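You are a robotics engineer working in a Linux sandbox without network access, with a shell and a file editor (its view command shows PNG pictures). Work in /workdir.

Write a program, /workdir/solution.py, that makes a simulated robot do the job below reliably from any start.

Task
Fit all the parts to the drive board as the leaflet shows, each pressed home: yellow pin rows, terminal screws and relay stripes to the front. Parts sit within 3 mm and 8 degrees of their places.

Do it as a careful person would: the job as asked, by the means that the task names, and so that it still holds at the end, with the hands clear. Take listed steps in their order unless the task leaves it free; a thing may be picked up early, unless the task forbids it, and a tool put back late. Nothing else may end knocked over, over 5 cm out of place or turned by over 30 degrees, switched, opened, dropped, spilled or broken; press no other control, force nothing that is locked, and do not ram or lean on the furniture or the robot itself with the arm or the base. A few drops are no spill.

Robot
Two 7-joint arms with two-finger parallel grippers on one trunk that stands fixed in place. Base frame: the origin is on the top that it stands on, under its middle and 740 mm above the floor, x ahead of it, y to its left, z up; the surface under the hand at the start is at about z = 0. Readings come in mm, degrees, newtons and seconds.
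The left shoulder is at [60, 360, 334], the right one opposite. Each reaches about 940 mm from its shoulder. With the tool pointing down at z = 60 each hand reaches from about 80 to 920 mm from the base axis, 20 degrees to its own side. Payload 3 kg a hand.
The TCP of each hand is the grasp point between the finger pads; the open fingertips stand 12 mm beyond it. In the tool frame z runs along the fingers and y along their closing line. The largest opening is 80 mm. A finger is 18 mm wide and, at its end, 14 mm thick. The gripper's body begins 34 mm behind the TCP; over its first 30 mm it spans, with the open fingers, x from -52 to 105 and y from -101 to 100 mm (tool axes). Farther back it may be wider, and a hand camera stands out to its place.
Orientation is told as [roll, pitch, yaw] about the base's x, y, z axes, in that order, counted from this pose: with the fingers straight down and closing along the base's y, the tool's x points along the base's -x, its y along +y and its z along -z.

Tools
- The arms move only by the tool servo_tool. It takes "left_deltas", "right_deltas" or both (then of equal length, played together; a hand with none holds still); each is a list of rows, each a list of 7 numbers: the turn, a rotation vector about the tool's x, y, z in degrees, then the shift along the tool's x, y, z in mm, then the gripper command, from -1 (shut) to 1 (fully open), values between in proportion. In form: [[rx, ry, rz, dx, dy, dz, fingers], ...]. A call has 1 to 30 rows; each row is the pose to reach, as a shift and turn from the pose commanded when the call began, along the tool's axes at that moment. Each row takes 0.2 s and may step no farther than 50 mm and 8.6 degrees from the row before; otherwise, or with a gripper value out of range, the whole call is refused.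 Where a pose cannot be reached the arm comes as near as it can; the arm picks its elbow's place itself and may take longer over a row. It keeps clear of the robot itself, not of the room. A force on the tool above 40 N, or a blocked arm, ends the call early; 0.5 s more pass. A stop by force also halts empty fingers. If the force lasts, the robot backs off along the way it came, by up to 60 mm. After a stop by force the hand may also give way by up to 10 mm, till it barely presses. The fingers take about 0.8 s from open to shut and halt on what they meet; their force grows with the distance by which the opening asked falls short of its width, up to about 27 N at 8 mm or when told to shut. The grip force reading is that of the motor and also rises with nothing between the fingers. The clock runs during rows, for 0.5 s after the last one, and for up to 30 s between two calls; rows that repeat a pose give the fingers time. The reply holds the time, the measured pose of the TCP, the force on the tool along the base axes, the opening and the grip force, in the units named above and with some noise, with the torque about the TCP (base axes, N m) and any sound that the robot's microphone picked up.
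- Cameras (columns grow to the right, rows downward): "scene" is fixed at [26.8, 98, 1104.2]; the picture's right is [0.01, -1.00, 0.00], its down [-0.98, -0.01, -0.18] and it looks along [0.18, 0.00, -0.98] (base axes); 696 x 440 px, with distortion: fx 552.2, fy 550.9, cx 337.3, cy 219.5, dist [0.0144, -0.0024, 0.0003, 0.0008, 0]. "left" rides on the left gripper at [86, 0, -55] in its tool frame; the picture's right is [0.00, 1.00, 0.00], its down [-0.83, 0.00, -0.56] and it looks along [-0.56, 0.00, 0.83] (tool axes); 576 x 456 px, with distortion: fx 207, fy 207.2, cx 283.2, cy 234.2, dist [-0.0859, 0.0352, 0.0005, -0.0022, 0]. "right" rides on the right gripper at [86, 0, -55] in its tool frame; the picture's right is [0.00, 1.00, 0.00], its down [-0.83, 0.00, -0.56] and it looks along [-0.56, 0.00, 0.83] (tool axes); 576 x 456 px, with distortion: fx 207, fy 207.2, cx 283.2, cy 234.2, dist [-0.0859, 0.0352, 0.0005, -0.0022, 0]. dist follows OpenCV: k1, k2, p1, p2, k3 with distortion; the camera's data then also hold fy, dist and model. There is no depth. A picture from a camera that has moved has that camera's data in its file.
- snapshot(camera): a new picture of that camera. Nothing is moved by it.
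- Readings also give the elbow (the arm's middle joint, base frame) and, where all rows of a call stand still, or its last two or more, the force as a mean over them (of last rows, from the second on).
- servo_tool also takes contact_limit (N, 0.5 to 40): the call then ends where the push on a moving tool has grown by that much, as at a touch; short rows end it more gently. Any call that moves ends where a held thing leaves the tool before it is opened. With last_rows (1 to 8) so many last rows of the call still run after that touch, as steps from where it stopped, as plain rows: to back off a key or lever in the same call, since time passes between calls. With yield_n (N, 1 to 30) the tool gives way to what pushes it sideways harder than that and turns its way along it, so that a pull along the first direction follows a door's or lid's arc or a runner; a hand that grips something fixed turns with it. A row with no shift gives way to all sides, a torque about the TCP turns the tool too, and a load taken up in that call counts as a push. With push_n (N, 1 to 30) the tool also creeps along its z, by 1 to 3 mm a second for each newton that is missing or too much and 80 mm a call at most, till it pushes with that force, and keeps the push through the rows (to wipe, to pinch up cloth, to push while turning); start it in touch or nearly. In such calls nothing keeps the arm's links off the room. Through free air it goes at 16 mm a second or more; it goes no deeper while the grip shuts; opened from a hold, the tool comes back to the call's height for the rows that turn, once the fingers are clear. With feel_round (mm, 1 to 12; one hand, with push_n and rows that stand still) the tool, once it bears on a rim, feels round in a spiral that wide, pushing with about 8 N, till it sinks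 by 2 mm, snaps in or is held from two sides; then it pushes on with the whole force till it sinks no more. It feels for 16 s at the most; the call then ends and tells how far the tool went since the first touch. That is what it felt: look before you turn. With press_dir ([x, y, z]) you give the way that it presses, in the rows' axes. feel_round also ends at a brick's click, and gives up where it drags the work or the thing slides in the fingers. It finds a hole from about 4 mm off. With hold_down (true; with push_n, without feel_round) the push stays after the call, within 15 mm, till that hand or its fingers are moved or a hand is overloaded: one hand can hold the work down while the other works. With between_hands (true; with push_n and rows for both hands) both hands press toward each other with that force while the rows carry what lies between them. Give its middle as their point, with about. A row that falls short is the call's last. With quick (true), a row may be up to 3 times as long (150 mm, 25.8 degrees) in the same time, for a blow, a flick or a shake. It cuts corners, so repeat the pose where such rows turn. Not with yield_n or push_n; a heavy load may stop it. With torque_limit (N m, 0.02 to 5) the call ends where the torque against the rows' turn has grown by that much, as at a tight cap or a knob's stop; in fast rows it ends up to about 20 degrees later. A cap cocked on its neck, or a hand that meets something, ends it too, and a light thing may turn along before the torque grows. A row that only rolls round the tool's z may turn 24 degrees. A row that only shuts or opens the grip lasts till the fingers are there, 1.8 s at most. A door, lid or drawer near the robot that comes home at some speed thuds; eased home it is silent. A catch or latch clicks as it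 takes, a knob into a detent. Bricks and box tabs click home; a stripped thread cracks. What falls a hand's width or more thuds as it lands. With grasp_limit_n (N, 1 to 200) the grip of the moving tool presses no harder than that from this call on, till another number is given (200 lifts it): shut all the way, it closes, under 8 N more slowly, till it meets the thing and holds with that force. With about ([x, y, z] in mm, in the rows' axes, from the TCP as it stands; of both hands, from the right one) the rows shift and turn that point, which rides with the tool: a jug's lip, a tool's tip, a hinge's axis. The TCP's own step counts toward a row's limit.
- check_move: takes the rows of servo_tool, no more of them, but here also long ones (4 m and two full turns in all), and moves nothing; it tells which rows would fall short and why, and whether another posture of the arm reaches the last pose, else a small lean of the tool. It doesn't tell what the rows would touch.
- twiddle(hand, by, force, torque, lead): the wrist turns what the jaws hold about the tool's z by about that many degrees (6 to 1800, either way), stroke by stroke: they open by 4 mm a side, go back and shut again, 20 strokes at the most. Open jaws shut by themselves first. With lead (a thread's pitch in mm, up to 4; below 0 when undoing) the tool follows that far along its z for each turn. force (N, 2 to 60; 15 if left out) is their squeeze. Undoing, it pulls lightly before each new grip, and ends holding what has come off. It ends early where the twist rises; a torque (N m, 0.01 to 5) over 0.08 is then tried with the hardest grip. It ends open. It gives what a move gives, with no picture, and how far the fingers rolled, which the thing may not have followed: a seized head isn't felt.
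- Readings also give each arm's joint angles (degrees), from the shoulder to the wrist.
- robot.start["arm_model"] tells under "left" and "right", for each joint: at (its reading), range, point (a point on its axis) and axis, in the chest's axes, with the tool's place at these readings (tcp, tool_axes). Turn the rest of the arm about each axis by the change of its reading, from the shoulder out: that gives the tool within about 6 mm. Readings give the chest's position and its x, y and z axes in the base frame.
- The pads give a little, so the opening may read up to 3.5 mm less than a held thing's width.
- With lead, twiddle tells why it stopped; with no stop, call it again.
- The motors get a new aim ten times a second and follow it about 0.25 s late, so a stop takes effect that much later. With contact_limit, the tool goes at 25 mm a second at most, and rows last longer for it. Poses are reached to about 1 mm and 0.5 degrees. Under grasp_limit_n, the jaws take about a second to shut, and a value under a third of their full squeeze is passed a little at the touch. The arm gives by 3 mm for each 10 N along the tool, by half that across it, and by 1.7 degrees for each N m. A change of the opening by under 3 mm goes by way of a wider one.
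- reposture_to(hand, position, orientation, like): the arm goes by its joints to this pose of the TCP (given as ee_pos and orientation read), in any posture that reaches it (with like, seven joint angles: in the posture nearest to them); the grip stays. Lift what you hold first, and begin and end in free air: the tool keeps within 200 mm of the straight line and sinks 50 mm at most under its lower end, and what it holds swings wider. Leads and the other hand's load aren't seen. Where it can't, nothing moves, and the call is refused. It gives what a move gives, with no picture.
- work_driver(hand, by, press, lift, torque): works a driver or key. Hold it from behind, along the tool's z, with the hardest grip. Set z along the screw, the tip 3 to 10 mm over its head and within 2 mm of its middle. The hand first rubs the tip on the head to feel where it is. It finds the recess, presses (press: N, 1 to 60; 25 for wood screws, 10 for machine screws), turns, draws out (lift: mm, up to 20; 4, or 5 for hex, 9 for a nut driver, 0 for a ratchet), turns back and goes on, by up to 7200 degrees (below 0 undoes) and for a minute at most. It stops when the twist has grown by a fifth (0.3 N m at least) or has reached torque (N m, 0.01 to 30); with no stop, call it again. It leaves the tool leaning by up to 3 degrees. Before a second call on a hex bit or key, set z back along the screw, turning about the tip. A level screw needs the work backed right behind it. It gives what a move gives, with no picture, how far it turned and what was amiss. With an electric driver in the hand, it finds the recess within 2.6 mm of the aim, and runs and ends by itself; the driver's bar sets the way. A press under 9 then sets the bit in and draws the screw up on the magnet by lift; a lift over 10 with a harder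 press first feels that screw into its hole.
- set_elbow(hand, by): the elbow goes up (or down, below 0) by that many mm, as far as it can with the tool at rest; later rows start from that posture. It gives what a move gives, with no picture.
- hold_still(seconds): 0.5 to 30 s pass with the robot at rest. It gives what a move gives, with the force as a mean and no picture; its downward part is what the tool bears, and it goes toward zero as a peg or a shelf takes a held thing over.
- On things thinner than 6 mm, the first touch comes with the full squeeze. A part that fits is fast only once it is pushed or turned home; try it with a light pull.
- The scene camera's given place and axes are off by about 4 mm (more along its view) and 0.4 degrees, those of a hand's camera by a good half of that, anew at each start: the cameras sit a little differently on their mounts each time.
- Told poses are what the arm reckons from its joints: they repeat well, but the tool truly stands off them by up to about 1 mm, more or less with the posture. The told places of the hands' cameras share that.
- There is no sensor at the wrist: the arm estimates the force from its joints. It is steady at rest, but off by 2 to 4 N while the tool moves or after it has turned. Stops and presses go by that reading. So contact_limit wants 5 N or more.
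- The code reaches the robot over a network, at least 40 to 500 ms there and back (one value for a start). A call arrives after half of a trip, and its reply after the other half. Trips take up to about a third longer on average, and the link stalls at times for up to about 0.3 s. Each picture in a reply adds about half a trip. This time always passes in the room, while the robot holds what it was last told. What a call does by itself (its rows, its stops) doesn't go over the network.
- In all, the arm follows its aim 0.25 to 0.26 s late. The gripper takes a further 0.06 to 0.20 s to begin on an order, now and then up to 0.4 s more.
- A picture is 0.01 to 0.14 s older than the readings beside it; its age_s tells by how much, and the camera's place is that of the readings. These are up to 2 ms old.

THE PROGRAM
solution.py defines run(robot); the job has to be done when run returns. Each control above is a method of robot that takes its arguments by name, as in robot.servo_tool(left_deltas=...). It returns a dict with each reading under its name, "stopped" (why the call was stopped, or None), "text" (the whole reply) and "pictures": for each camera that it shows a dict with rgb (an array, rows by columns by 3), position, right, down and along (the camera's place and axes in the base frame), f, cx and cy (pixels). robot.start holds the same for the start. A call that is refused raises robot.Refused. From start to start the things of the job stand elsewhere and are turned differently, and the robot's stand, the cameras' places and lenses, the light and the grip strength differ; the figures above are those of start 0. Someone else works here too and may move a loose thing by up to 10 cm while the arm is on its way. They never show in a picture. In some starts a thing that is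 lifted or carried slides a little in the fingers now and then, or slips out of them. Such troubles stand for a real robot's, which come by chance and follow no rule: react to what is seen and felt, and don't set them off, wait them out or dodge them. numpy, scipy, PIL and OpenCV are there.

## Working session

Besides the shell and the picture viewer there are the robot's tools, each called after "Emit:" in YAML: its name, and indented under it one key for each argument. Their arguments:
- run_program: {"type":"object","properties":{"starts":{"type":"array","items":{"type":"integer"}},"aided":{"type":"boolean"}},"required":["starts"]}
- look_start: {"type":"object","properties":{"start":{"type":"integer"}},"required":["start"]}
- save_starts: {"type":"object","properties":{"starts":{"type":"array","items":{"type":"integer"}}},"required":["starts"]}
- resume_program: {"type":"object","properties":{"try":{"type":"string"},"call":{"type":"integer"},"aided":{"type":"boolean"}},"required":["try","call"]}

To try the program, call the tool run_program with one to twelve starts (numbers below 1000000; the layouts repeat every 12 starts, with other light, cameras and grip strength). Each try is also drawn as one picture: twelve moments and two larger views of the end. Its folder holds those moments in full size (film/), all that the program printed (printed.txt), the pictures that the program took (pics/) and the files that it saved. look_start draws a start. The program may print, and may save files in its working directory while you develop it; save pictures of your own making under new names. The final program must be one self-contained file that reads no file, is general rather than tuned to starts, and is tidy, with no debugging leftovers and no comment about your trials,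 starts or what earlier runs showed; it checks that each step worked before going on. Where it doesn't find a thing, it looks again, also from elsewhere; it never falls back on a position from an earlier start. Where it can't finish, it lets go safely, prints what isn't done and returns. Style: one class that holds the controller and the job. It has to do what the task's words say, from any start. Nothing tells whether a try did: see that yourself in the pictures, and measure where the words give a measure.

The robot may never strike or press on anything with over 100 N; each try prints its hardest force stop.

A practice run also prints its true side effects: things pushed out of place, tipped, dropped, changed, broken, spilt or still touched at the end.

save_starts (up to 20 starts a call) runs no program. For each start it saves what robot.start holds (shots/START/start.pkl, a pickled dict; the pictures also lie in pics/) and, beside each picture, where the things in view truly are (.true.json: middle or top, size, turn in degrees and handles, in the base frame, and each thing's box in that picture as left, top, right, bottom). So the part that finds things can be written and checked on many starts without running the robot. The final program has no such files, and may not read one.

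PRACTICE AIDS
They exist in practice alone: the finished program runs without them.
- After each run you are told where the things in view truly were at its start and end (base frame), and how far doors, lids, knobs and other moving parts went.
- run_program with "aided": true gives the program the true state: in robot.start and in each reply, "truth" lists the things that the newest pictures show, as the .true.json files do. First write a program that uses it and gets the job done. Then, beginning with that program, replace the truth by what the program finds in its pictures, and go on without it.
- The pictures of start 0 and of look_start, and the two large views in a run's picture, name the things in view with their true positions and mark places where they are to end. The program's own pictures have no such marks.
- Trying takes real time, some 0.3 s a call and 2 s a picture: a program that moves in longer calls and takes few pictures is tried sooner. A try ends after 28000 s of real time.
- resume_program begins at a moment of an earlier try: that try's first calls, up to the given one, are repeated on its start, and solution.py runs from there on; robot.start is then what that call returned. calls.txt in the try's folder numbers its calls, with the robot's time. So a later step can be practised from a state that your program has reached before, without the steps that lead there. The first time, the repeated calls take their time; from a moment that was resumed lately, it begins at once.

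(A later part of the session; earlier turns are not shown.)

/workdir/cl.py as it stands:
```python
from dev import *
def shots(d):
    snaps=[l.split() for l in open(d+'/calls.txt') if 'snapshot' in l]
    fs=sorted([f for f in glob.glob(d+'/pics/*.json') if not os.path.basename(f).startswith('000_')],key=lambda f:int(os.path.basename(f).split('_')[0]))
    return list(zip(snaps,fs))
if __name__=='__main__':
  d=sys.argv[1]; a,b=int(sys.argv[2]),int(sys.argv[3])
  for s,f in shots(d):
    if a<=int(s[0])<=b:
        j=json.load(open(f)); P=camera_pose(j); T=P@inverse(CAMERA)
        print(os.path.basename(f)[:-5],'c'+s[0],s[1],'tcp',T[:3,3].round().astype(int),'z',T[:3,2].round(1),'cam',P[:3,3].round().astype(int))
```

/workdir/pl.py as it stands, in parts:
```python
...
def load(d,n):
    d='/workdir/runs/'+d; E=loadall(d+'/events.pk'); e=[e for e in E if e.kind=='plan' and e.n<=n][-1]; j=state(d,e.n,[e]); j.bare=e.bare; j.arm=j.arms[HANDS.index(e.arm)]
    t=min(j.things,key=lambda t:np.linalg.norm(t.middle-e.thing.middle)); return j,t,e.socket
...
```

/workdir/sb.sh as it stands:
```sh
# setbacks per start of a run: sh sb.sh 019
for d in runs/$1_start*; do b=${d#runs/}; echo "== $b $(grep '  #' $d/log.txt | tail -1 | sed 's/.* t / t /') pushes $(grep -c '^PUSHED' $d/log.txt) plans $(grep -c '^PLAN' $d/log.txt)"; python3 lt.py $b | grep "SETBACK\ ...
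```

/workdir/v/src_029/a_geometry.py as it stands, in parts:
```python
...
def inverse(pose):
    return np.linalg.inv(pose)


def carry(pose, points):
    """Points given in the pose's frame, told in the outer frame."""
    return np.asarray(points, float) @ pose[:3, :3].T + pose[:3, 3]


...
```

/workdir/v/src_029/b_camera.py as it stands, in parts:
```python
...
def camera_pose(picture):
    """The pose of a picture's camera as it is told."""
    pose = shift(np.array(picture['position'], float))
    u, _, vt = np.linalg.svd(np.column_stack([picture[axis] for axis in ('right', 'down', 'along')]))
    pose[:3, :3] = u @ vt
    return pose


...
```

Emit:
run_program:
  starts: [186,187,188,189,190,191,192,193]

```text
start 186: the program ran to its end; ended at 8369 s after 4099 calls; force stops 62, the hardest at 48 N; side effects: none; picture: runs/029_start186/film.png
truly, at the start (base frame, mm): blue processor module middle [444.0, 633.0, 7.0], turned -4.0 degrees; purple gyro module middle [305.0, 584.0, 19.0], turned 21.0 degrees; white radio module middle [209.0, 608.0, 6.0], turned -63.0 degrees; red driver module middle [205.0, 564.0, 11.0], turned 68.0 degrees; green terminal plug middle [401.0, 217.0, 16.0], turned -173.0 degrees; red driver module middle [242.0, 737.0, 4.0], turned -180.0 degrees; green terminal plug middle [460.0, 247.0, 10.0], turned -111.0 degrees; red driver module middle [395.0, 468.0, 17.0], turned -99.0 degrees; orange terminal plug middle [418.0, 182.0, 10.0], turned 74.0 degrees; black relay middle [346.0, 94.0, 23.0], turned -91.0 degrees; black relay middle [346.0, 42.0, 23.0], turned 89.0 degrees; red blade fuse middle [383.0, 115.0, 2.0], turned 81.0 degrees; blue blade fuse middle [456.0, 148.0, 2.0], turned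 -160.0 degrees; yellow blade fuse middle [411.0, 336.0, 6.0], turned 171.0 degrees; leaflet middle [620.0, 291.0, 133.0], turned -95.0 degrees; module pad middle [320.0, 602.0, 7.0], turned -90.0 degrees
truly, at the end (base frame, mm): blue processor module middle [278.0, 406.0, 31.0], turned -90.0 degrees; purple gyro module middle [278.0, 349.0, 29.0], turned -90.0 degrees; white radio module middle [278.0, 298.0, 30.0], turned -90.0 degrees; red driver module middle [328.0, 384.0, 35.0], turned -90.0 degrees; green terminal plug middle [374.0, 384.0, 32.0], turned -91.0 degrees; red driver module middle [328.0, 344.0, 35.0], turned -90.0 degrees; green terminal plug middle [374.0, 424.0, 32.0], turned -89.0 degrees; red driver module middle [328.0, 424.0, 34.0], turned -90.0 degrees; green terminal plug middle [374.0, 344.0, 32.0], turned -90.0 degrees; orange terminal plug middle [374.0, 250.0, 32.0], turned -90.0 degrees; black relay middle [372.0, 298.0, 40.0], turned -90.0 degrees; black relay middle [328.0, 298.0, 40.0], turned -90.0 degrees; red blade fuse middle [338.0, 250.0, 33.0], turned -90.0 degrees; blue blade fuse middle [306.0, 250.0, 34.0], turned 90.0 degrees; yellow blade fuse middle [274.0, 250.0, 33.0], turned 90.0 degrees
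minal plug is not where it was seen.
Setback with a green terminal plug: the green terminal plug does not go into its socket.
Setback with a green terminal plug: the green terminal plug is not where it was seen.
Setback with a green terminal plug: the green terminal plug has moved.
Setback with a green terminal plug: the green terminal plug does not go into its socket.
Setback with a green terminal plug: the green terminal plug is not where it was seen.
Setback with a green terminal plug: the green terminal plug does not go into its socket.
Setback with a green terminal plug: the green terminal plug has moved.
Setback with a green terminal plug: the fingers missed the green terminal plug.
Setback with a green terminal plug: the green terminal plug has moved.
Setback with a green terminal plug: the green terminal plug is not where it was seen.
Setback with a green terminal plug: no camera can get a view.
Setback with a green terminal plug: no camera can get a view.
Setback with a green terminal plug: no camera can get a view.
Setback with a green terminal plug: the finger did not get to the green terminal plug.
Setback with a green terminal plug: no green terminal plug is to be seen.
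Setback with a green terminal plug: the green terminal plug is not where it was seen.
Setback with a green terminal plug: the right arm stopped: right hand out of reach, approached as far as the arm can.
Setback with a green terminal plug: the finger did not get to the green terminal plug.
Setback with a green terminal plug: the left arm stopped: left hand out of reach, approached as far as the arm can.
Setback with a green terminal plug: the green terminal plug is not where it was seen.
Setback with a green terminal plug: the right arm stopped: right hand out of reach, approached as far as the arm can.
Setback with a green terminal plug: the right arm finds no way there.
Setback with a green terminal plug: the green terminal plug is not where it was seen.
Setback with a green terminal plug: the green terminal plug is not where it was seen.
Setback with a green terminal plug: no green terminal plug is to be seen.
Setback with a green terminal plug: the green terminal plug does not go home.
Setback with a green terminal plug: the green terminal plug is not where it was seen.
Setback with a green terminal plug: the green terminal plug is not where it was seen.
Setback with a green terminal plug: no green terminal plug is to be seen.
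Not done: a green terminal plug is not fitted.

start 187: the program ran to its end; ended at 2267 s after 1115 calls; force stops 0; side effects: none; picture: runs/029_start187/film.png
truly, at the start (base frame, mm): purple gyro module middle [410.0, 472.0, 5.0], turned 142.0 degrees; red driver module middle [366.0, 526.0, 11.0], turned 97.0 degrees; green terminal plug middle [449.0, -76.0, 10.0], turned 166.0 degrees; red driver module middle [297.0, 498.0, 25.0], turned -137.0 degrees; green terminal plug middle [149.0, 256.0, 10.0], turned -135.0 degrees; red driver module middle [229.0, 593.0, 25.0], turned -38.0 degrees; green terminal plug middle [228.0, -105.0, 10.0], turned -116.0 degrees; orange terminal plug middle [379.0, 324.0, 10.0], turned -49.0 degrees; black relay middle [353.0, 90.0, 23.0], turned -92.0 degrees; black relay middle [351.0, 39.0, 23.0], turned 88.0 degrees; red blade fuse middle [42.0, 218.0, 2.0], turned 44.0 degrees; blue blade fuse middle [198.0, 148.0, 8.0], turned 151.0 degrees; yellow blade fuse middle [128.0, -65.0, 2.0], turned 31.0 degrees; leaflet middle [520.0, 198.0, 133.0], turned -93.0 degrees; slotted pad middle [295.0, 40.0, 8.0], turned -92.0 degrees; module pad middle [275.0, 540.0, 7.0], turned -88.0 degrees
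truly, at the end (base frame, mm): blue processor module middle [228.0, 356.0, 30.0], turned -90.0 degrees; purple gyro module middle [228.0, 298.0, 30.0], turned -90.0 degrees; white radio module middle [228.0, 248.0, 31.0], turned -90.0 degrees; red driver module middle [278.0, 334.0, 34.0], turned -90.0 degrees; green terminal plug middle [324.0, 334.0, 32.0], turned -91.0 degrees; red driver module middle [278.0, 374.0, 35.0], turned -90.0 degrees; green terminal plug middle [324.0, 374.0, 32.0], turned -90.0 degrees; red driver module middle [278.0, 294.0, 35.0], turned -90.0 degrees; green terminal plug middle [324.0, 294.0, 32.0], turned -90.0 degrees; orange terminal plug middle [324.0, 200.0, 32.0], turned -90.0 degrees; black relay middle [322.0, 248.0, 40.0], turned -91.0 degrees; black relay middle [278.0, 248.0, 40.0], turned -90.0 degrees; red blade fuse middle [288.0, 200.0, 33.0], turned -90.0 degrees; blue blade fuse middle [256.0, 200.0, 34.0], turned -90.0 degrees; yellow blade fuse middle [224.0, 200.0, 34.0], turned -90.0 degrees
Setback with a green terminal plug: the right arm finds no way there.

start 188: the program ran to its end; ended at 4550 s after 2068 calls; force stops 0; side effects: none; picture: runs/029_start188/film.png
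truly, at the start (base frame, mm): blue processor module middle [147.0, 647.0, 7.0], turned 129.0 degrees; white radio module middle [229.0, 575.0, 6.0], turned -16.0 degrees; red driver module middle [382.0, 741.0, -2.0], turned 180.0 degrees; green terminal plug middle [358.0, -43.0, 10.0], turned 130.0 degrees; green terminal plug middle [457.0, 113.0, 10.0], turned 156.0 degrees; red driver module middle [297.0, 564.0, 25.0], turned -117.0 degrees; green terminal plug middle [171.0, 9.0, 10.0], turned 81.0 degrees; orange terminal plug middle [454.0, 43.0, 10.0], turned 52.0 degrees; black relay middle [358.0, 201.0, 24.0], turned 96.0 degrees; black relay middle [376.0, 78.0, 23.0], turned 90.0 degrees; red blade fuse middle [178.0, 179.0, 2.0], turned -4.0 degrees; blue blade fuse middle [438.0, 275.0, 2.0], turned 120.0 degrees; yellow blade fuse middle [133.0, -41.0, 2.0], turned 50.0 degrees; leaflet middle [609.0, 351.0, 133.0], turned -94.0 degrees; slotted pad middle [320.0, 78.0, 8.0], turned -90.0 degrees; module pad middle [376.0, 621.0, 7.0], turned -92.0 degrees
truly, at the end (base frame, mm): blue processor module middle [278.0, 406.0, 31.0], turned -90.0 degrees; purple gyro module middle [278.0, 348.0, 28.0], turned -90.0 degrees; white radio module middle [278.0, 298.0, 30.0], turned -91.0 degrees; red driver module middle [328.0, 344.0, 35.0], turned -90.0 degrees; green terminal plug middle [374.0, 344.0, 32.0], turned -90.0 degrees; red driver module middle [328.0, 384.0, 35.0], turned -90.0 degrees; green terminal plug middle [374.0, 424.0, 32.0], turned -90.0 degrees; red driver module middle [328.0, 424.0, 35.0], turned -90.0 degrees; green terminal plug middle [374.0, 384.0, 32.0], turned -90.0 degrees; orange terminal plug middle [374.0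, 250.0, 32.0], turned -89.0 degrees; black relay middle [372.0, 298.0, 40.0], turned -90.0 degrees; black relay middle [328.0, 298.0, 40.0], turned -89.0 degrees; red blade fuse middle [338.0, 250.0, 33.0], turned -90.0 degrees; blue blade fuse middle [306.0, 250.0, 34.0], turned -90.0 degrees; yellow blade fuse middle [274.0, 250.0, 34.0], turned -90.0 degrees
Setback with a purple gyro module: the purple gyro module has moved.
Setback with a purple gyro module: the purple gyro module is not where it was seen.
Setback with a red driver module: there is no way to take up the red driver module.
Setback with a red driver module: there is no way to take up the red driver module.
Setback with a red driver module: there is no way to take up the red driver module.
Setback with a red driver module: there is no way to take up the red driver module.
Setback with a red driver module: there is no way to take up the red driver module.
Setback with a red driver module: there is no way to take up the red driver module.
Setback with a red driver module: no red driver module is to be seen.
Setback with a red driver module: there is no way to take up the red driver module.
Setback with a red driver module: there is no way to take up the red driver module.
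Setback with a red driver module: there is no way to take up the red driver module.
Setback with a red driver module: there is no way to take up the red driver module.
Setback with a red driver module: there is no way to take up the red driver module.
Setback with a red driver module: the red driver module has moved.
Setback with a red driver module: there is no way to take up the red driver module.
Setback with a red driver module: the red driver module has moved.
Setback with a red driver module: the fingers missed the red driver module.
Setback with a red driver module: no red driver module is to be seen.
Setback with a black relay: the black relay is not where it was seen.
Setback with a black relay: the black relay is not where it was seen.
Setback with a black relay: the black relay is not where it was seen.
Setback with a black relay: the black relay is not where it was seen.
Setback with a black relay: no black relay is to be seen.
Setback with a black relay: the black relay is not where it was seen.
Setback with a black relay: the black relay is not where it was seen.
Setback with a black relay: no black relay is to be seen.
Setback with a black relay: no black relay is to be seen.
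Setback with a black relay: no black relay is to be seen.
Setback with a black relay: the black relay is not where it was seen.
Setback with a black relay: no black relay is to be seen.
Not done: a black relay is not fitted.

start 189: the program ran to its end; ended at 1762 s after 923 calls; force stops 0; side effects: none; picture: runs/029_start189/film.png
truly, at the start (base frame, mm): blue processor module middle [456.0, 445.0, 7.0], turned -126.0 degrees; purple gyro module middle [260.0, 606.0, 5.0], turned -158.0 degrees; white radio module middle [554.0, 458.0, 6.0], turned 116.0 degrees; red driver module middle [334.0, 397.0, 11.0], turned -79.0 degrees; green terminal plug middle [468.0, -58.0, 10.0], turned 24.0 degrees; red driver module middle [394.0, 635.0, 7.0], turned 85.0 degrees; green terminal plug middle [249.0, 87.0, 10.0], turned 110.0 degrees; red driver module middle [248.0, 398.0, 11.0], turned -89.0 degrees; green terminal plug middle [479.0, 141.0, 10.0], turned 87.0 degrees; orange terminal plug middle [310.0, 87.0, 10.0], turned 168.0 degrees; black relay middle [376.0, 30.0, 23.0], turned -90.0 degrees; black relay middle [413.0, -146.0, 18.0], turned -91.0 degrees; red blade fuse middle [214.0, 187.0, 2.0], turned -84.0 degrees; blue blade fuse middle [108.0, 19.0, 2.0], turned 176.0 degrees; yellow blade fuse middle [178.0, 205.0, 2.0], turned -150.0 degrees; leaflet middle [630.0, 179.0, 133.0], turned -92.0 degrees
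truly, at the end (base frame, mm): blue processor module middle [278.0, 306.0, 31.0], turned -90.0 degrees; purple gyro module middle [278.0, 248.0, 28.0], turned -90.0 degrees; white radio module middle [278.0, 198.0, 30.0], turned -90.0 degrees; red driver module middle [328.0, 324.0, 35.0], turned -90.0 degrees; green terminal plug middle [374.0, 244.0, 32.0], turned -90.0 degrees; red driver module middle [328.0, 244.0, 35.0], turned -90.0 degrees; green terminal plug middle [374.0, 284.0, 32.0], turned -90.0 degrees; red driver module middle [328.0, 284.0, 35.0], turned -90.0 degrees; green terminal plug middle [374.0, 324.0, 32.0], turned -90.0 degrees; orange terminal plug middle [374.0, 150.0, 32.0], turned -90.0 degrees; black relay middle [372.0, 198.0, 40.0], turned -90.0 degrees; black relay middle [328.0, 198.0, 40.0], turned -90.0 degrees; red blade fuse middle [338.0, 150.0, 33.0], turned -90.0 degrees; blue blade fuse middle [306.0, 150.0, 34.0], turned -90.0 degrees; yellow blade fuse middle [274.0, 150.0, 34.0], turned -90.0 degrees

start 190: the program ran to its end; ended at 9126 s after 4025 calls; force stops 5, the hardest at 42 N; side effects: none; picture: runs/029_start190/film.png
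truly, at the start (base frame, mm): blue processor module middle [454.0, 364.0, 7.0], turned -80.0 degrees; purple gyro module middle [429.0, 437.0, 5.0], turned 172.0 degrees; white radio module middle [150.0, 225.0, 6.0], turned -70.0 degrees; red driver module middle [455.0, 558.0, 11.0], turned -147.0 degrees; green terminal plug middle [337.0, -144.0, 10.0], turned -109.0 degrees; red driver module middle [440.0, 246.0, 11.0], turned 151.0 degrees; green terminal plug middle [270.0, 106.0, 16.0], turned -105.0 degrees; red driver module middle [360.0, 602.0, 7.0], turned 15.0 degrees; green terminal plug middle [429.0, -174.0, 10.0], turned -6.0 degrees; orange terminal plug middle [177.0, -172.0, 10.0], turned -140.0 degrees; black relay middle [444.0, 169.0, 18.0], turned -41.0 degrees; black relay middle [376.0, -22.0, 23.0], turned 90.0 degrees; red blade fuse middle [458.0, 3.0, 2.0], turned 173.0 degrees; blue blade fuse middle [376.0, -144.0, 2.0], turned -25.0 degrees; yellow blade fuse middle [118.0, 95.0, 2.0], turned -20.0 degrees; leaflet middle [612.0, 271.0, 133.0], turned -88.0 degrees
truly, at the end (base frame, mm): blue processor module middle [278.0, 306.0, 31.0], turned -90.0 degrees; purple gyro module middle [278.0, 248.0, 30.0], turned -90.0 degrees; white radio module middle [278.0, 198.0, 31.0], turned -90.0 degrees; red driver module middle [328.0, 284.0, 35.0], turned -91.0 degrees; green terminal plug middle [374.0, 284.0, 32.0], turned -89.0 degrees; red driver module middle [328.0, 324.0, 35.0], turned -90.0 degrees; green terminal plug middle [373.0, 324.0, 33.0], turned -90.0 degrees; red driver module middle [328.0, 244.0, 35.0], turned -90.0 degrees; green terminal plug middle [355.0, 288.0, 32.0], turned -128.0 degrees; orange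 terminal plug middle [374.0, 150.0, 32.0], turned -90.0 degrees; black relay middle [372.0, 198.0, 40.0], turned -90.0 degrees; black relay middle [328.0, 198.0, 40.0], turned -90.0 degrees; red blade fuse middle [338.0, 150.0, 34.0], turned -90.0 degrees; blue blade fuse middle [306.0, 150.0, 34.0], turned 90.0 degrees; yellow blade fuse middle [274.0, 150.0, 34.0], turned 90.0 degrees
n.
Setback with a green terminal plug: the green terminal plug is not where it was seen.
Setback with a green terminal plug: the green terminal plug is not where it was seen.
Setback with a green terminal plug: the green terminal plug is not where it was seen.
Setback with a green terminal plug: the green terminal plug is not where it was seen.
Setback with a green terminal plug: the green terminal plug is not where it was seen.
Setback with a green terminal plug: the green terminal plug is not where it was seen.
Setback with a green terminal plug: the green terminal plug is not where it was seen.
Setback with a green terminal plug: the green terminal plug is not where it was seen.
Setback with a green terminal plug: no green terminal plug is to be seen.
Setback with a green terminal plug: the green terminal plug is not where it was seen.
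Setback with a green terminal plug: the green terminal plug is not where it was seen.
Setback with a green terminal plug: the fingers missed the green terminal plug.
Setback with a green terminal plug: no green terminal plug is to be seen.
Setback with a black relay: the black relay is not where it was seen.
Setback with a black relay: no camera can get a view.
Setback with a black relay: no camera can get a view.
Setback with a black relay: no camera can get a view.
Setback with a black relay: the black relay is not where it was seen.
Setback with a black relay: no black relay is to be seen.
Setback with a green terminal plug: the green terminal plug is not where it was seen.
Setback with a green terminal plug: the green terminal plug is not where it was seen.
Setback with a green terminal plug: no green terminal plug is to be seen.
Setback with a green terminal plug: the green terminal plug is not where it was seen.
Setback with a green terminal plug: the green terminal plug is not where it was seen.
Setback with a green terminal plug: the green terminal plug is not where it was seen.
Setback with a green terminal plug: no green terminal plug is to be seen.
Setback with a black relay: the black relay is not where it was seen.
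Setback with a black relay: the black relay is not where it was seen.
Setback with a black relay: the black relay is not where it was seen.
Setback with a black relay: the black relay is not where it was seen.
Setback with a black relay: no black relay is to be seen.
Not done: a green terminal plug is not fitted.
Not done: a green terminal plug is not fitted.
Not done: a black relay is not fitted.

start 191: the program ran to its end; ended at 2254 s after 1043 calls; force stops 1, the hardest at 40 N; side effects: none; picture: runs/029_start191/film.png
truly, at the start (base frame, mm): blue processor module middle [180.0, 213.0, 7.0], turned -29.0 degrees; red driver module middle [305.0, 393.0, 11.0], turned 30.0 degrees; green terminal plug middle [435.0, 214.0, 10.0], turned -173.0 degrees; red driver module middle [442.0, 586.0, 11.0], turned 0.0 degrees; green terminal plug middle [157.0, -34.0, 10.0], turned -125.0 degrees; red driver module middle [329.0, 611.0, 11.0], turned -1.0 degrees; green terminal plug middle [205.0, -67.0, 10.0], turned -9.0 degrees; orange terminal plug middle [171.0, -96.0, 10.0], turned 83.0 degrees; black relay middle [381.0, 110.0, 24.0], turned -56.0 degrees; black relay middle [376.0, -22.0, 23.0], turned 90.0 degrees; red blade fuse middle [455.0, 11.0, 2.0], turned 78.0 degrees; blue blade fuse middle [454.0, 171.0, 2.0], turned 55.0 degrees; yellow blade fuse middle [201.0, -148.0, 2.0], turned 162.0 degrees; module pad middle [320.0, 502.0, 7.0], turned -90.0 degrees; leaflet middle [617.0, 288.0, 133.0], turned -93.0 degrees; slotted pad middle [320.0, -22.0, 8.0], turned -90.0 degrees
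truly, at the end (base frame, mm): blue processor module middle [278.0, 306.0, 31.0], turned -90.0 degrees; purple gyro module middle [278.0, 248.0, 29.0], turned -90.0 degrees; white radio module middle [278.0, 198.0, 31.0], turned -90.0 degrees; red driver module middle [328.0, 324.0, 35.0], turned -90.0 degrees; green terminal plug middle [374.0, 324.0, 32.0], turned -90.0 degrees; red driver module middle [328.0, 284.0, 35.0], turned -90.0 degrees; green terminal plug middle [374.0, 284.0, 32.0], turned -90.0 degrees; red driver module middle [328.0, 244.0, 35.0], turned -90.0 degrees; green terminal plug middle [374.0, 244.0, 32.0], turned -90.0 degrees; orange terminal plug middle [374.0, 150.0, 32.0], turned -90.0 degrees; black relay middle [372.0, 198.0, 40.0], turned -90.0 degrees; black relay middle [328.0, 198.0, 40.0], turned -90.0 degrees; red blade fuse middle [338.0, 150.0, 33.0], turned -90.0 degrees; blue blade fuse middle [306.0, 150.0, 33.0], turned -90.0 degrees; yellow blade fuse middle [274.0, 150.0, 34.0], turned 90.0 degrees
Setback with a purple gyro module: the purple gyro module has left the fingers.

start 192: the program ran to its end; ended at 2565 s after 1193 calls; force stops 0; side effects: none; picture: runs/029_start192/film.png
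truly, at the start (base frame, mm): blue processor module middle [225.0, 228.0, 20.0], turned -19.0 degrees; purple gyro module middle [417.0, 501.0, 5.0], turned 83.0 degrees; white radio module middle [194.0, 424.0, 6.0], turned -70.0 degrees; red driver module middle [445.0, 360.0, 11.0], turned 20.0 degrees; green terminal plug middle [214.0, 157.0, 6.0], turned 84.0 degrees; red driver module middle [442.0, 452.0, 11.0], turned -9.0 degrees; green terminal plug middle [256.0, -167.0, 10.0], turned -68.0 degrees; red driver module middle [418.0, 19.0, 11.0], turned 131.0 degrees; green terminal plug middle [149.0, 106.0, 10.0], turned 160.0 degrees; orange terminal plug middle [185.0, -167.0, 10.0], turned 58.0 degrees; black relay middle [428.0, -66.0, 23.0], turned -90.0 degrees; black relay middle [426.0, -244.0, 18.0], turned -82.0 degrees; red blade fuse middle [290.0, -275.0, 2.0], turned 140.0 degrees; blue blade fuse middle [475.0, -54.0, 2.0], turned -94.0 degrees; yellow blade fuse middle [417.0, 45.0, 2.0], turned 43.0 degrees; leaflet middle [584.0, 209.0, 133.0], turned -87.0 degrees
truly, at the end (base frame, mm): blue processor module middle [278.0, 206.0, 31.0], turned -90.0 degrees; purple gyro module middle [278.0, 148.0, 29.0], turned -91.0 degrees; white radio module middle [278.0, 98.0, 30.0], turned -90.0 degrees; red driver module middle [328.0, 224.0, 35.0], turned -90.0 degrees; green terminal plug middle [374.0, 224.0, 32.0], turned -90.0 degrees; red driver module middle [328.0, 144.0, 35.0], turned -90.0 degrees; green terminal plug middle [374.0, 144.0, 32.0], turned -90.0 degrees; red driver module middle [328.0, 184.0, 35.0], turned -90.0 degrees; green terminal plug middle [374.0, 184.0, 32.0], turned -90.0 degrees; orange terminal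 plug middle [374.0, 50.0, 32.0], turned -90.0 degrees; black relay middle [372.0, 98.0, 40.0], turned -90.0 degrees; black relay middle [328.0, 98.0, 40.0], turned -90.0 degrees; red blade fuse middle [338.0, 50.0, 34.0], turned 90.0 degrees; blue blade fuse middle [306.0, 50.0, 34.0], turned -90.0 degrees; yellow blade fuse middle [274.0, 50.0, 34.0], turned -90.0 degrees
Setback with a red driver module: the red driver module is not where it was seen.
Setback with a red driver module: there is no way to take up the red driver module.
Setback with a red driver module: there is no way to take up the red driver module.
Setback with a black relay: the fingers missed the black relay.

start 193: the program ran to its end; ended at 1633 s after 862 calls; force stops 0; side effects: none; picture: runs/029_start193/film.png
truly, at the start (base frame, mm): blue processor module middle [431.0, 295.0, 7.0], turned -100.0 degrees; purple gyro module middle [352.0, 391.0, 19.0], turned 164.0 degrees; white radio module middle [416.0, 84.0, 9.0], turned -13.0 degrees; red driver module middle [455.0, 416.0, 11.0], turned 18.0 degrees; green terminal plug middle [138.0, 27.0, 10.0], turned -34.0 degrees; red driver module middle [398.0, 517.0, 11.0], turned -117.0 degrees; green terminal plug middle [397.0, -133.0, 10.0], turned 74.0 degrees; red driver module middle [454.0, 485.0, 11.0], turned 167.0 degrees; green terminal plug middle [281.0, -264.0, 10.0], turned -93.0 degrees; orange terminal plug middle [264.0, -222.0, 10.0], turned 16.0 degrees; black relay middle [390.0, 7.0, 24.0], turned -13.0 degrees; black relay middle [323.0, -108.0, 23.0], turned 86.0 degrees; red blade fuse middle [141.0, 94.0, 2.0], turned 47.0 degrees; blue blade fuse middle [408.0, -96.0,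 2.0], turned 79.0 degrees; yellow blade fuse middle [434.0, 183.0, 2.0], turned -115.0 degrees; leaflet middle [587.0, 79.0, 133.0], turned -95.0 degrees
truly, at the end (base frame, mm): blue processor module middle [278.0, 206.0, 31.0], turned -90.0 degrees; purple gyro module middle [278.0, 148.0, 29.0], turned -90.0 degrees; white radio module middle [278.0, 98.0, 31.0], turned -90.0 degrees; red driver module middle [328.0, 224.0, 34.0], turned -90.0 degrees; green terminal plug middle [374.0, 224.0, 32.0], turned -90.0 degrees; red driver module middle [328.0, 144.0, 35.0], turned -90.0 degrees; green terminal plug middle [374.0, 184.0, 32.0], turned -90.0 degrees; red driver module middle [328.0, 184.0, 35.0], turned -90.0 degrees; green terminal plug middle [374.0, 144.0, 32.0], turned -90.0 degrees; orange terminal plug middle [374.0, 50.0, 32.0], turned -90.0 degrees; black relay middle [372.0, 98.0, 40.0], turned -90.0 degrees; black relay middle [328.0, 98.0, 40.0], turned -90.0 degrees; red blade fuse middle [338.0, 50.0, 34.0], turned 90.0 degrees; blue blade fuse middle [306.0, 50.0, 33.0], turned -90.0 degrees; yellow blade fuse middle [274.0, 50.0, 33.0], turned -90.0 degrees
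```

```bash
cd /workdir; for s in 186 190; do echo == $s; sed 's/Setback with a //; s/; the commanded.*//; s/(the readings.*//; s/: the \(green terminal plug\|black relay\)/:/' runs/029_start$s/printed.txt | uniq -c | cut -c5-130 | head -32; done; echo slips; grep -c "left the tool\|left the fingers" runs/029_start*/printed.txt runs/027_start17[45]/printed.txt; python3 - <<'EOF'
from cl import *
for d,pt in (('186',(374,344,32)),('188',(372,298,40)),('190',(374,324,32))):
    ims=[]
    for s,f in shots('runs/029_start'+d)[::-1]:
        j=json.load(open(f)); P=camera_pose(j); l=carry(inverse(P),pt)
        if np.linalg.norm(l)<110 and l[2]>50 and abs(l[0]/l[2])<.8 and -.75<l[1]/l[2]<.1:
            im=cv2.imread(f[:-4]+'png'); c=l[:2]/l[2]*200+(283,234); im=cv2.resize(cv2.getRectSubPix(im,(160,160),tuple(map(float,c))),(320,320)); cv2.putText(im,d+' c'+s[0],(5,20),0,.6,(0,255,255),2); ims.append(im)
        if len(ims)==4: break
    cv2.imwrite('/tmp/r%s.png'%d,np.hstack(ims))
cv2.imwrite('/tmp/m1.png',np.vstack([cv2.imread('/tmp/r%s.png'%d) for d in (186,188,190)]))
EOF
```

```text
== 186
  1 white radio module: the left arm stopped: stopped in row 13 (left hand): the held thing left the tool
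  1 white radio module: the fingers missed the white radio module.
  1 purple gyro module: the purple gyro module has moved.
  7 red driver module: the red driver module has moved.
  1 red driver module: no red driver module is to be seen.
  1 red driver module: the red driver module is not where it was seen.
  1 red driver module: the red driver module has moved.
  1 red driver module: the fingers missed the red driver module.
  2 yellow blade fuse: the yellow blade fuse has moved.
  1 yellow blade fuse: the fingers missed the yellow blade fuse.
  5 yellow blade fuse: the yellow blade fuse has moved.
  1 yellow blade fuse: the fingers missed the yellow blade fuse.
  1 yellow blade fuse: the yellow blade fuse has moved.
  1 blue blade fuse: the blue blade fuse has moved.
  2 blue blade fuse: the fingers missed the blue blade fuse.
  4 blue blade fuse: the blue blade fuse has moved.
  1 green terminal plug: is not where it was seen.
  2 green terminal plug: does not go into its socket.
  1 green terminal plug: has moved.
  2 green terminal plug: does not go into its socket.
  2 green terminal plug: has moved.
  1 green terminal plug: does not go into its socket.
  1 green terminal plug: is not where it was seen.
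  1 green terminal plug: the left arm stopped: stopped in row 2 (left hand): the force on the tool passed its limit at 48 N 
  1 green terminal plug: has moved.
  1 green terminal plug: does not go into its socket.
  1 green terminal plug: no camera can get a view.
  1 green terminal plug: is not where it was seen.
  1 green terminal plug: does not go into its socket.
  1 green terminal plug: is not where it was seen.
  1 green terminal plug: has moved.
  1 green terminal plug: does not go into its socket.
== 190
  2 red driver module: the red driver module is not where it was seen.
  1 red driver module: no red driver module is to be seen.
  1 green terminal plug: is not where it was seen.
  1 green terminal plug: the fingers missed the green terminal plug.
  3 green terminal plug: is not where it was seen.
  1 green terminal plug: no green terminal plug is to be seen.
  1 green terminal plug: does not go into its socket.
  1 green terminal plug: the right arm stopped: stopped in row 13 (right hand): the held thing left the tool
  3 green terminal plug: is not where it was seen.
  1 green terminal plug: no green terminal plug is to be seen.
  2 green terminal plug: is not where it was seen.
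  1 green terminal plug: no green terminal plug is to be seen.
  1 green terminal plug: is not where it was seen.
  1 green terminal plug: no green terminal plug is to be seen.
  2 green terminal plug: is not where it was seen.
  1 green terminal plug: no green terminal plug is to be seen.
  5 green terminal plug: is not where it was seen.
  1 green terminal plug: no green terminal plug is to be seen.
  1 black relay: is not where it was seen.
  3 black relay: no camera can get a view.
  8 black relay: is not where it was seen.
  1 black relay: no black relay is to be seen.
  5 black relay: is not where it was seen.
  3 black relay: no camera can get a view.
  2 black relay: is not where it was seen.
  8 green terminal plug: is not where it was seen.
  1 green terminal plug: no green terminal plug is to be seen.
  2 green terminal plug: is not where it was seen.
  1 green terminal plug: the fingers missed the green terminal plug.
  1 green terminal plug: no green terminal plug is to be seen.
  1 black relay: is not where it was seen.
  3 black relay: no camera can get a view.
slips
runs/029_start186/printed.txt:1
runs/029_start187/printed.txt:0
runs/029_start188/printed.txt:0
runs/029_start189/printed.txt:0
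runs/029_start190/printed.txt:1
runs/029_start191/printed.txt:1
runs/029_start192/printed.txt:0
runs/029_start193/printed.txt:0
runs/027_start174/printed.txt:2
runs/027_start175/printed.txt:2
```

View /tmp/m1.png

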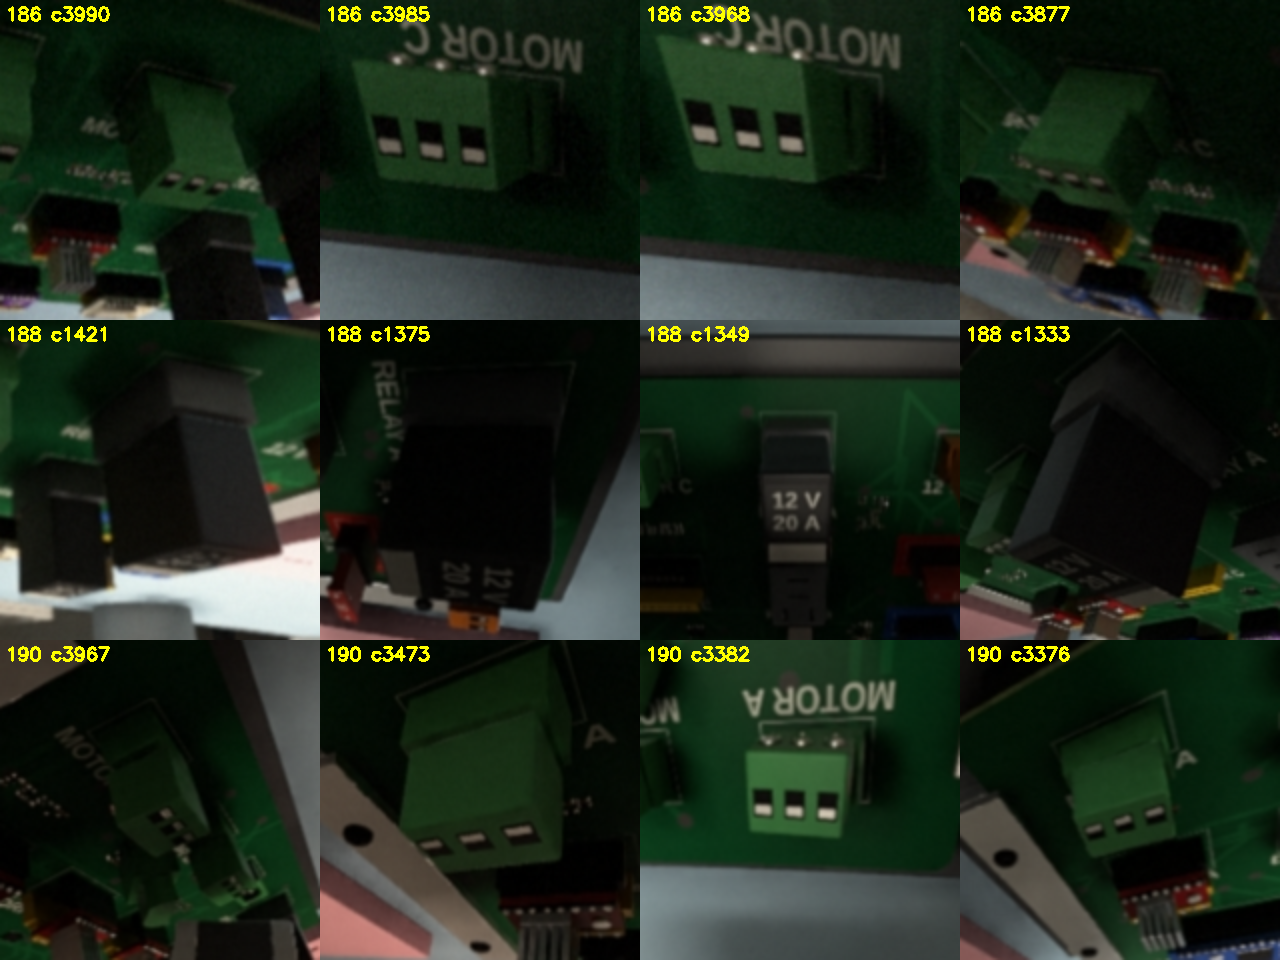

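View /workdir/runs/029_start190/film.png

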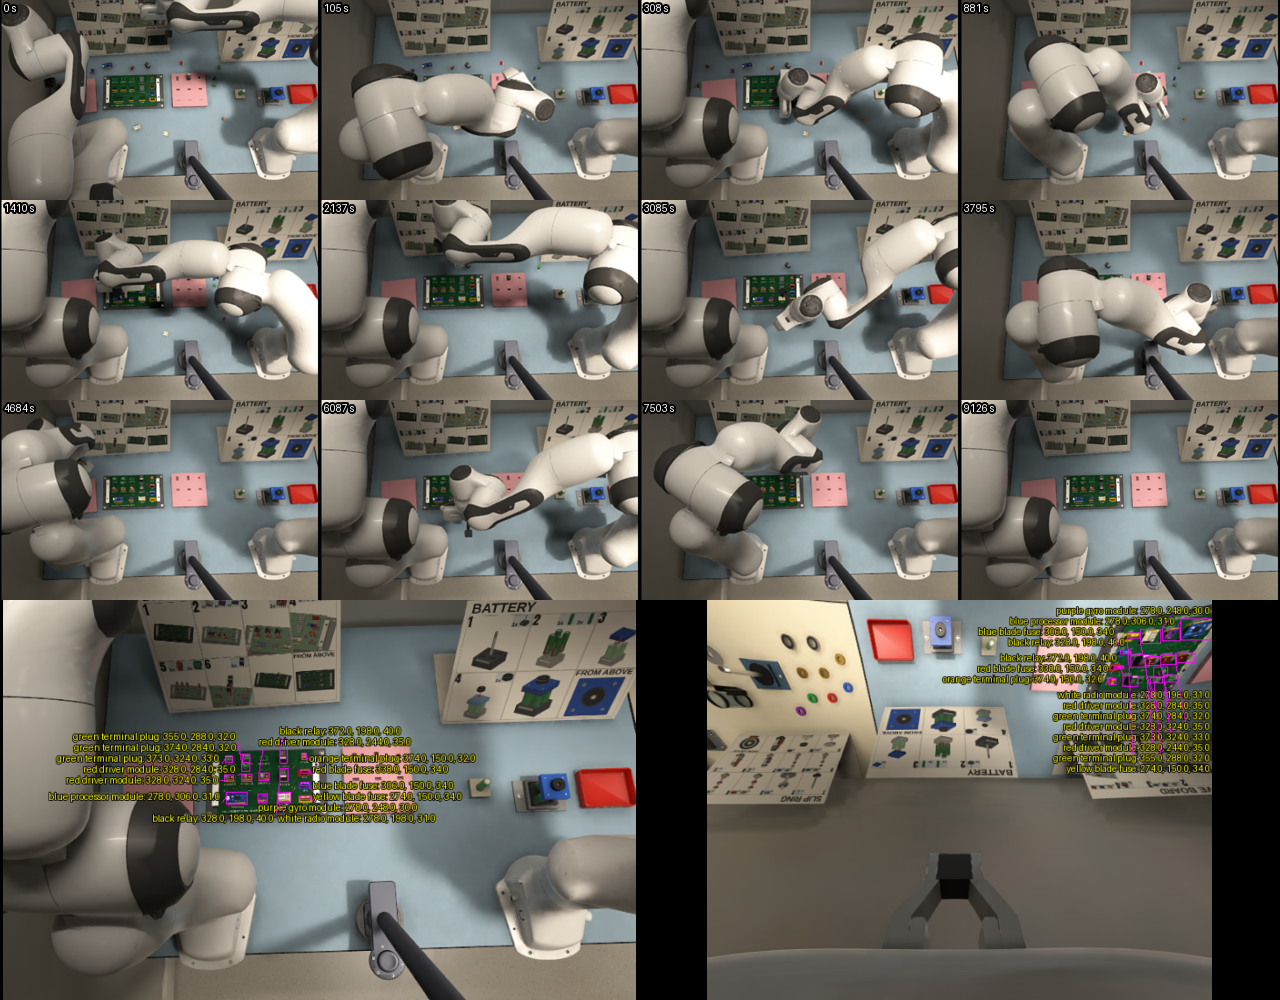

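```bash
cd /workdir && cmp solution.py v/solution_029.py && echo same && python -m py_compile solution.py && echo compiles
```

```text
same
compiles
```

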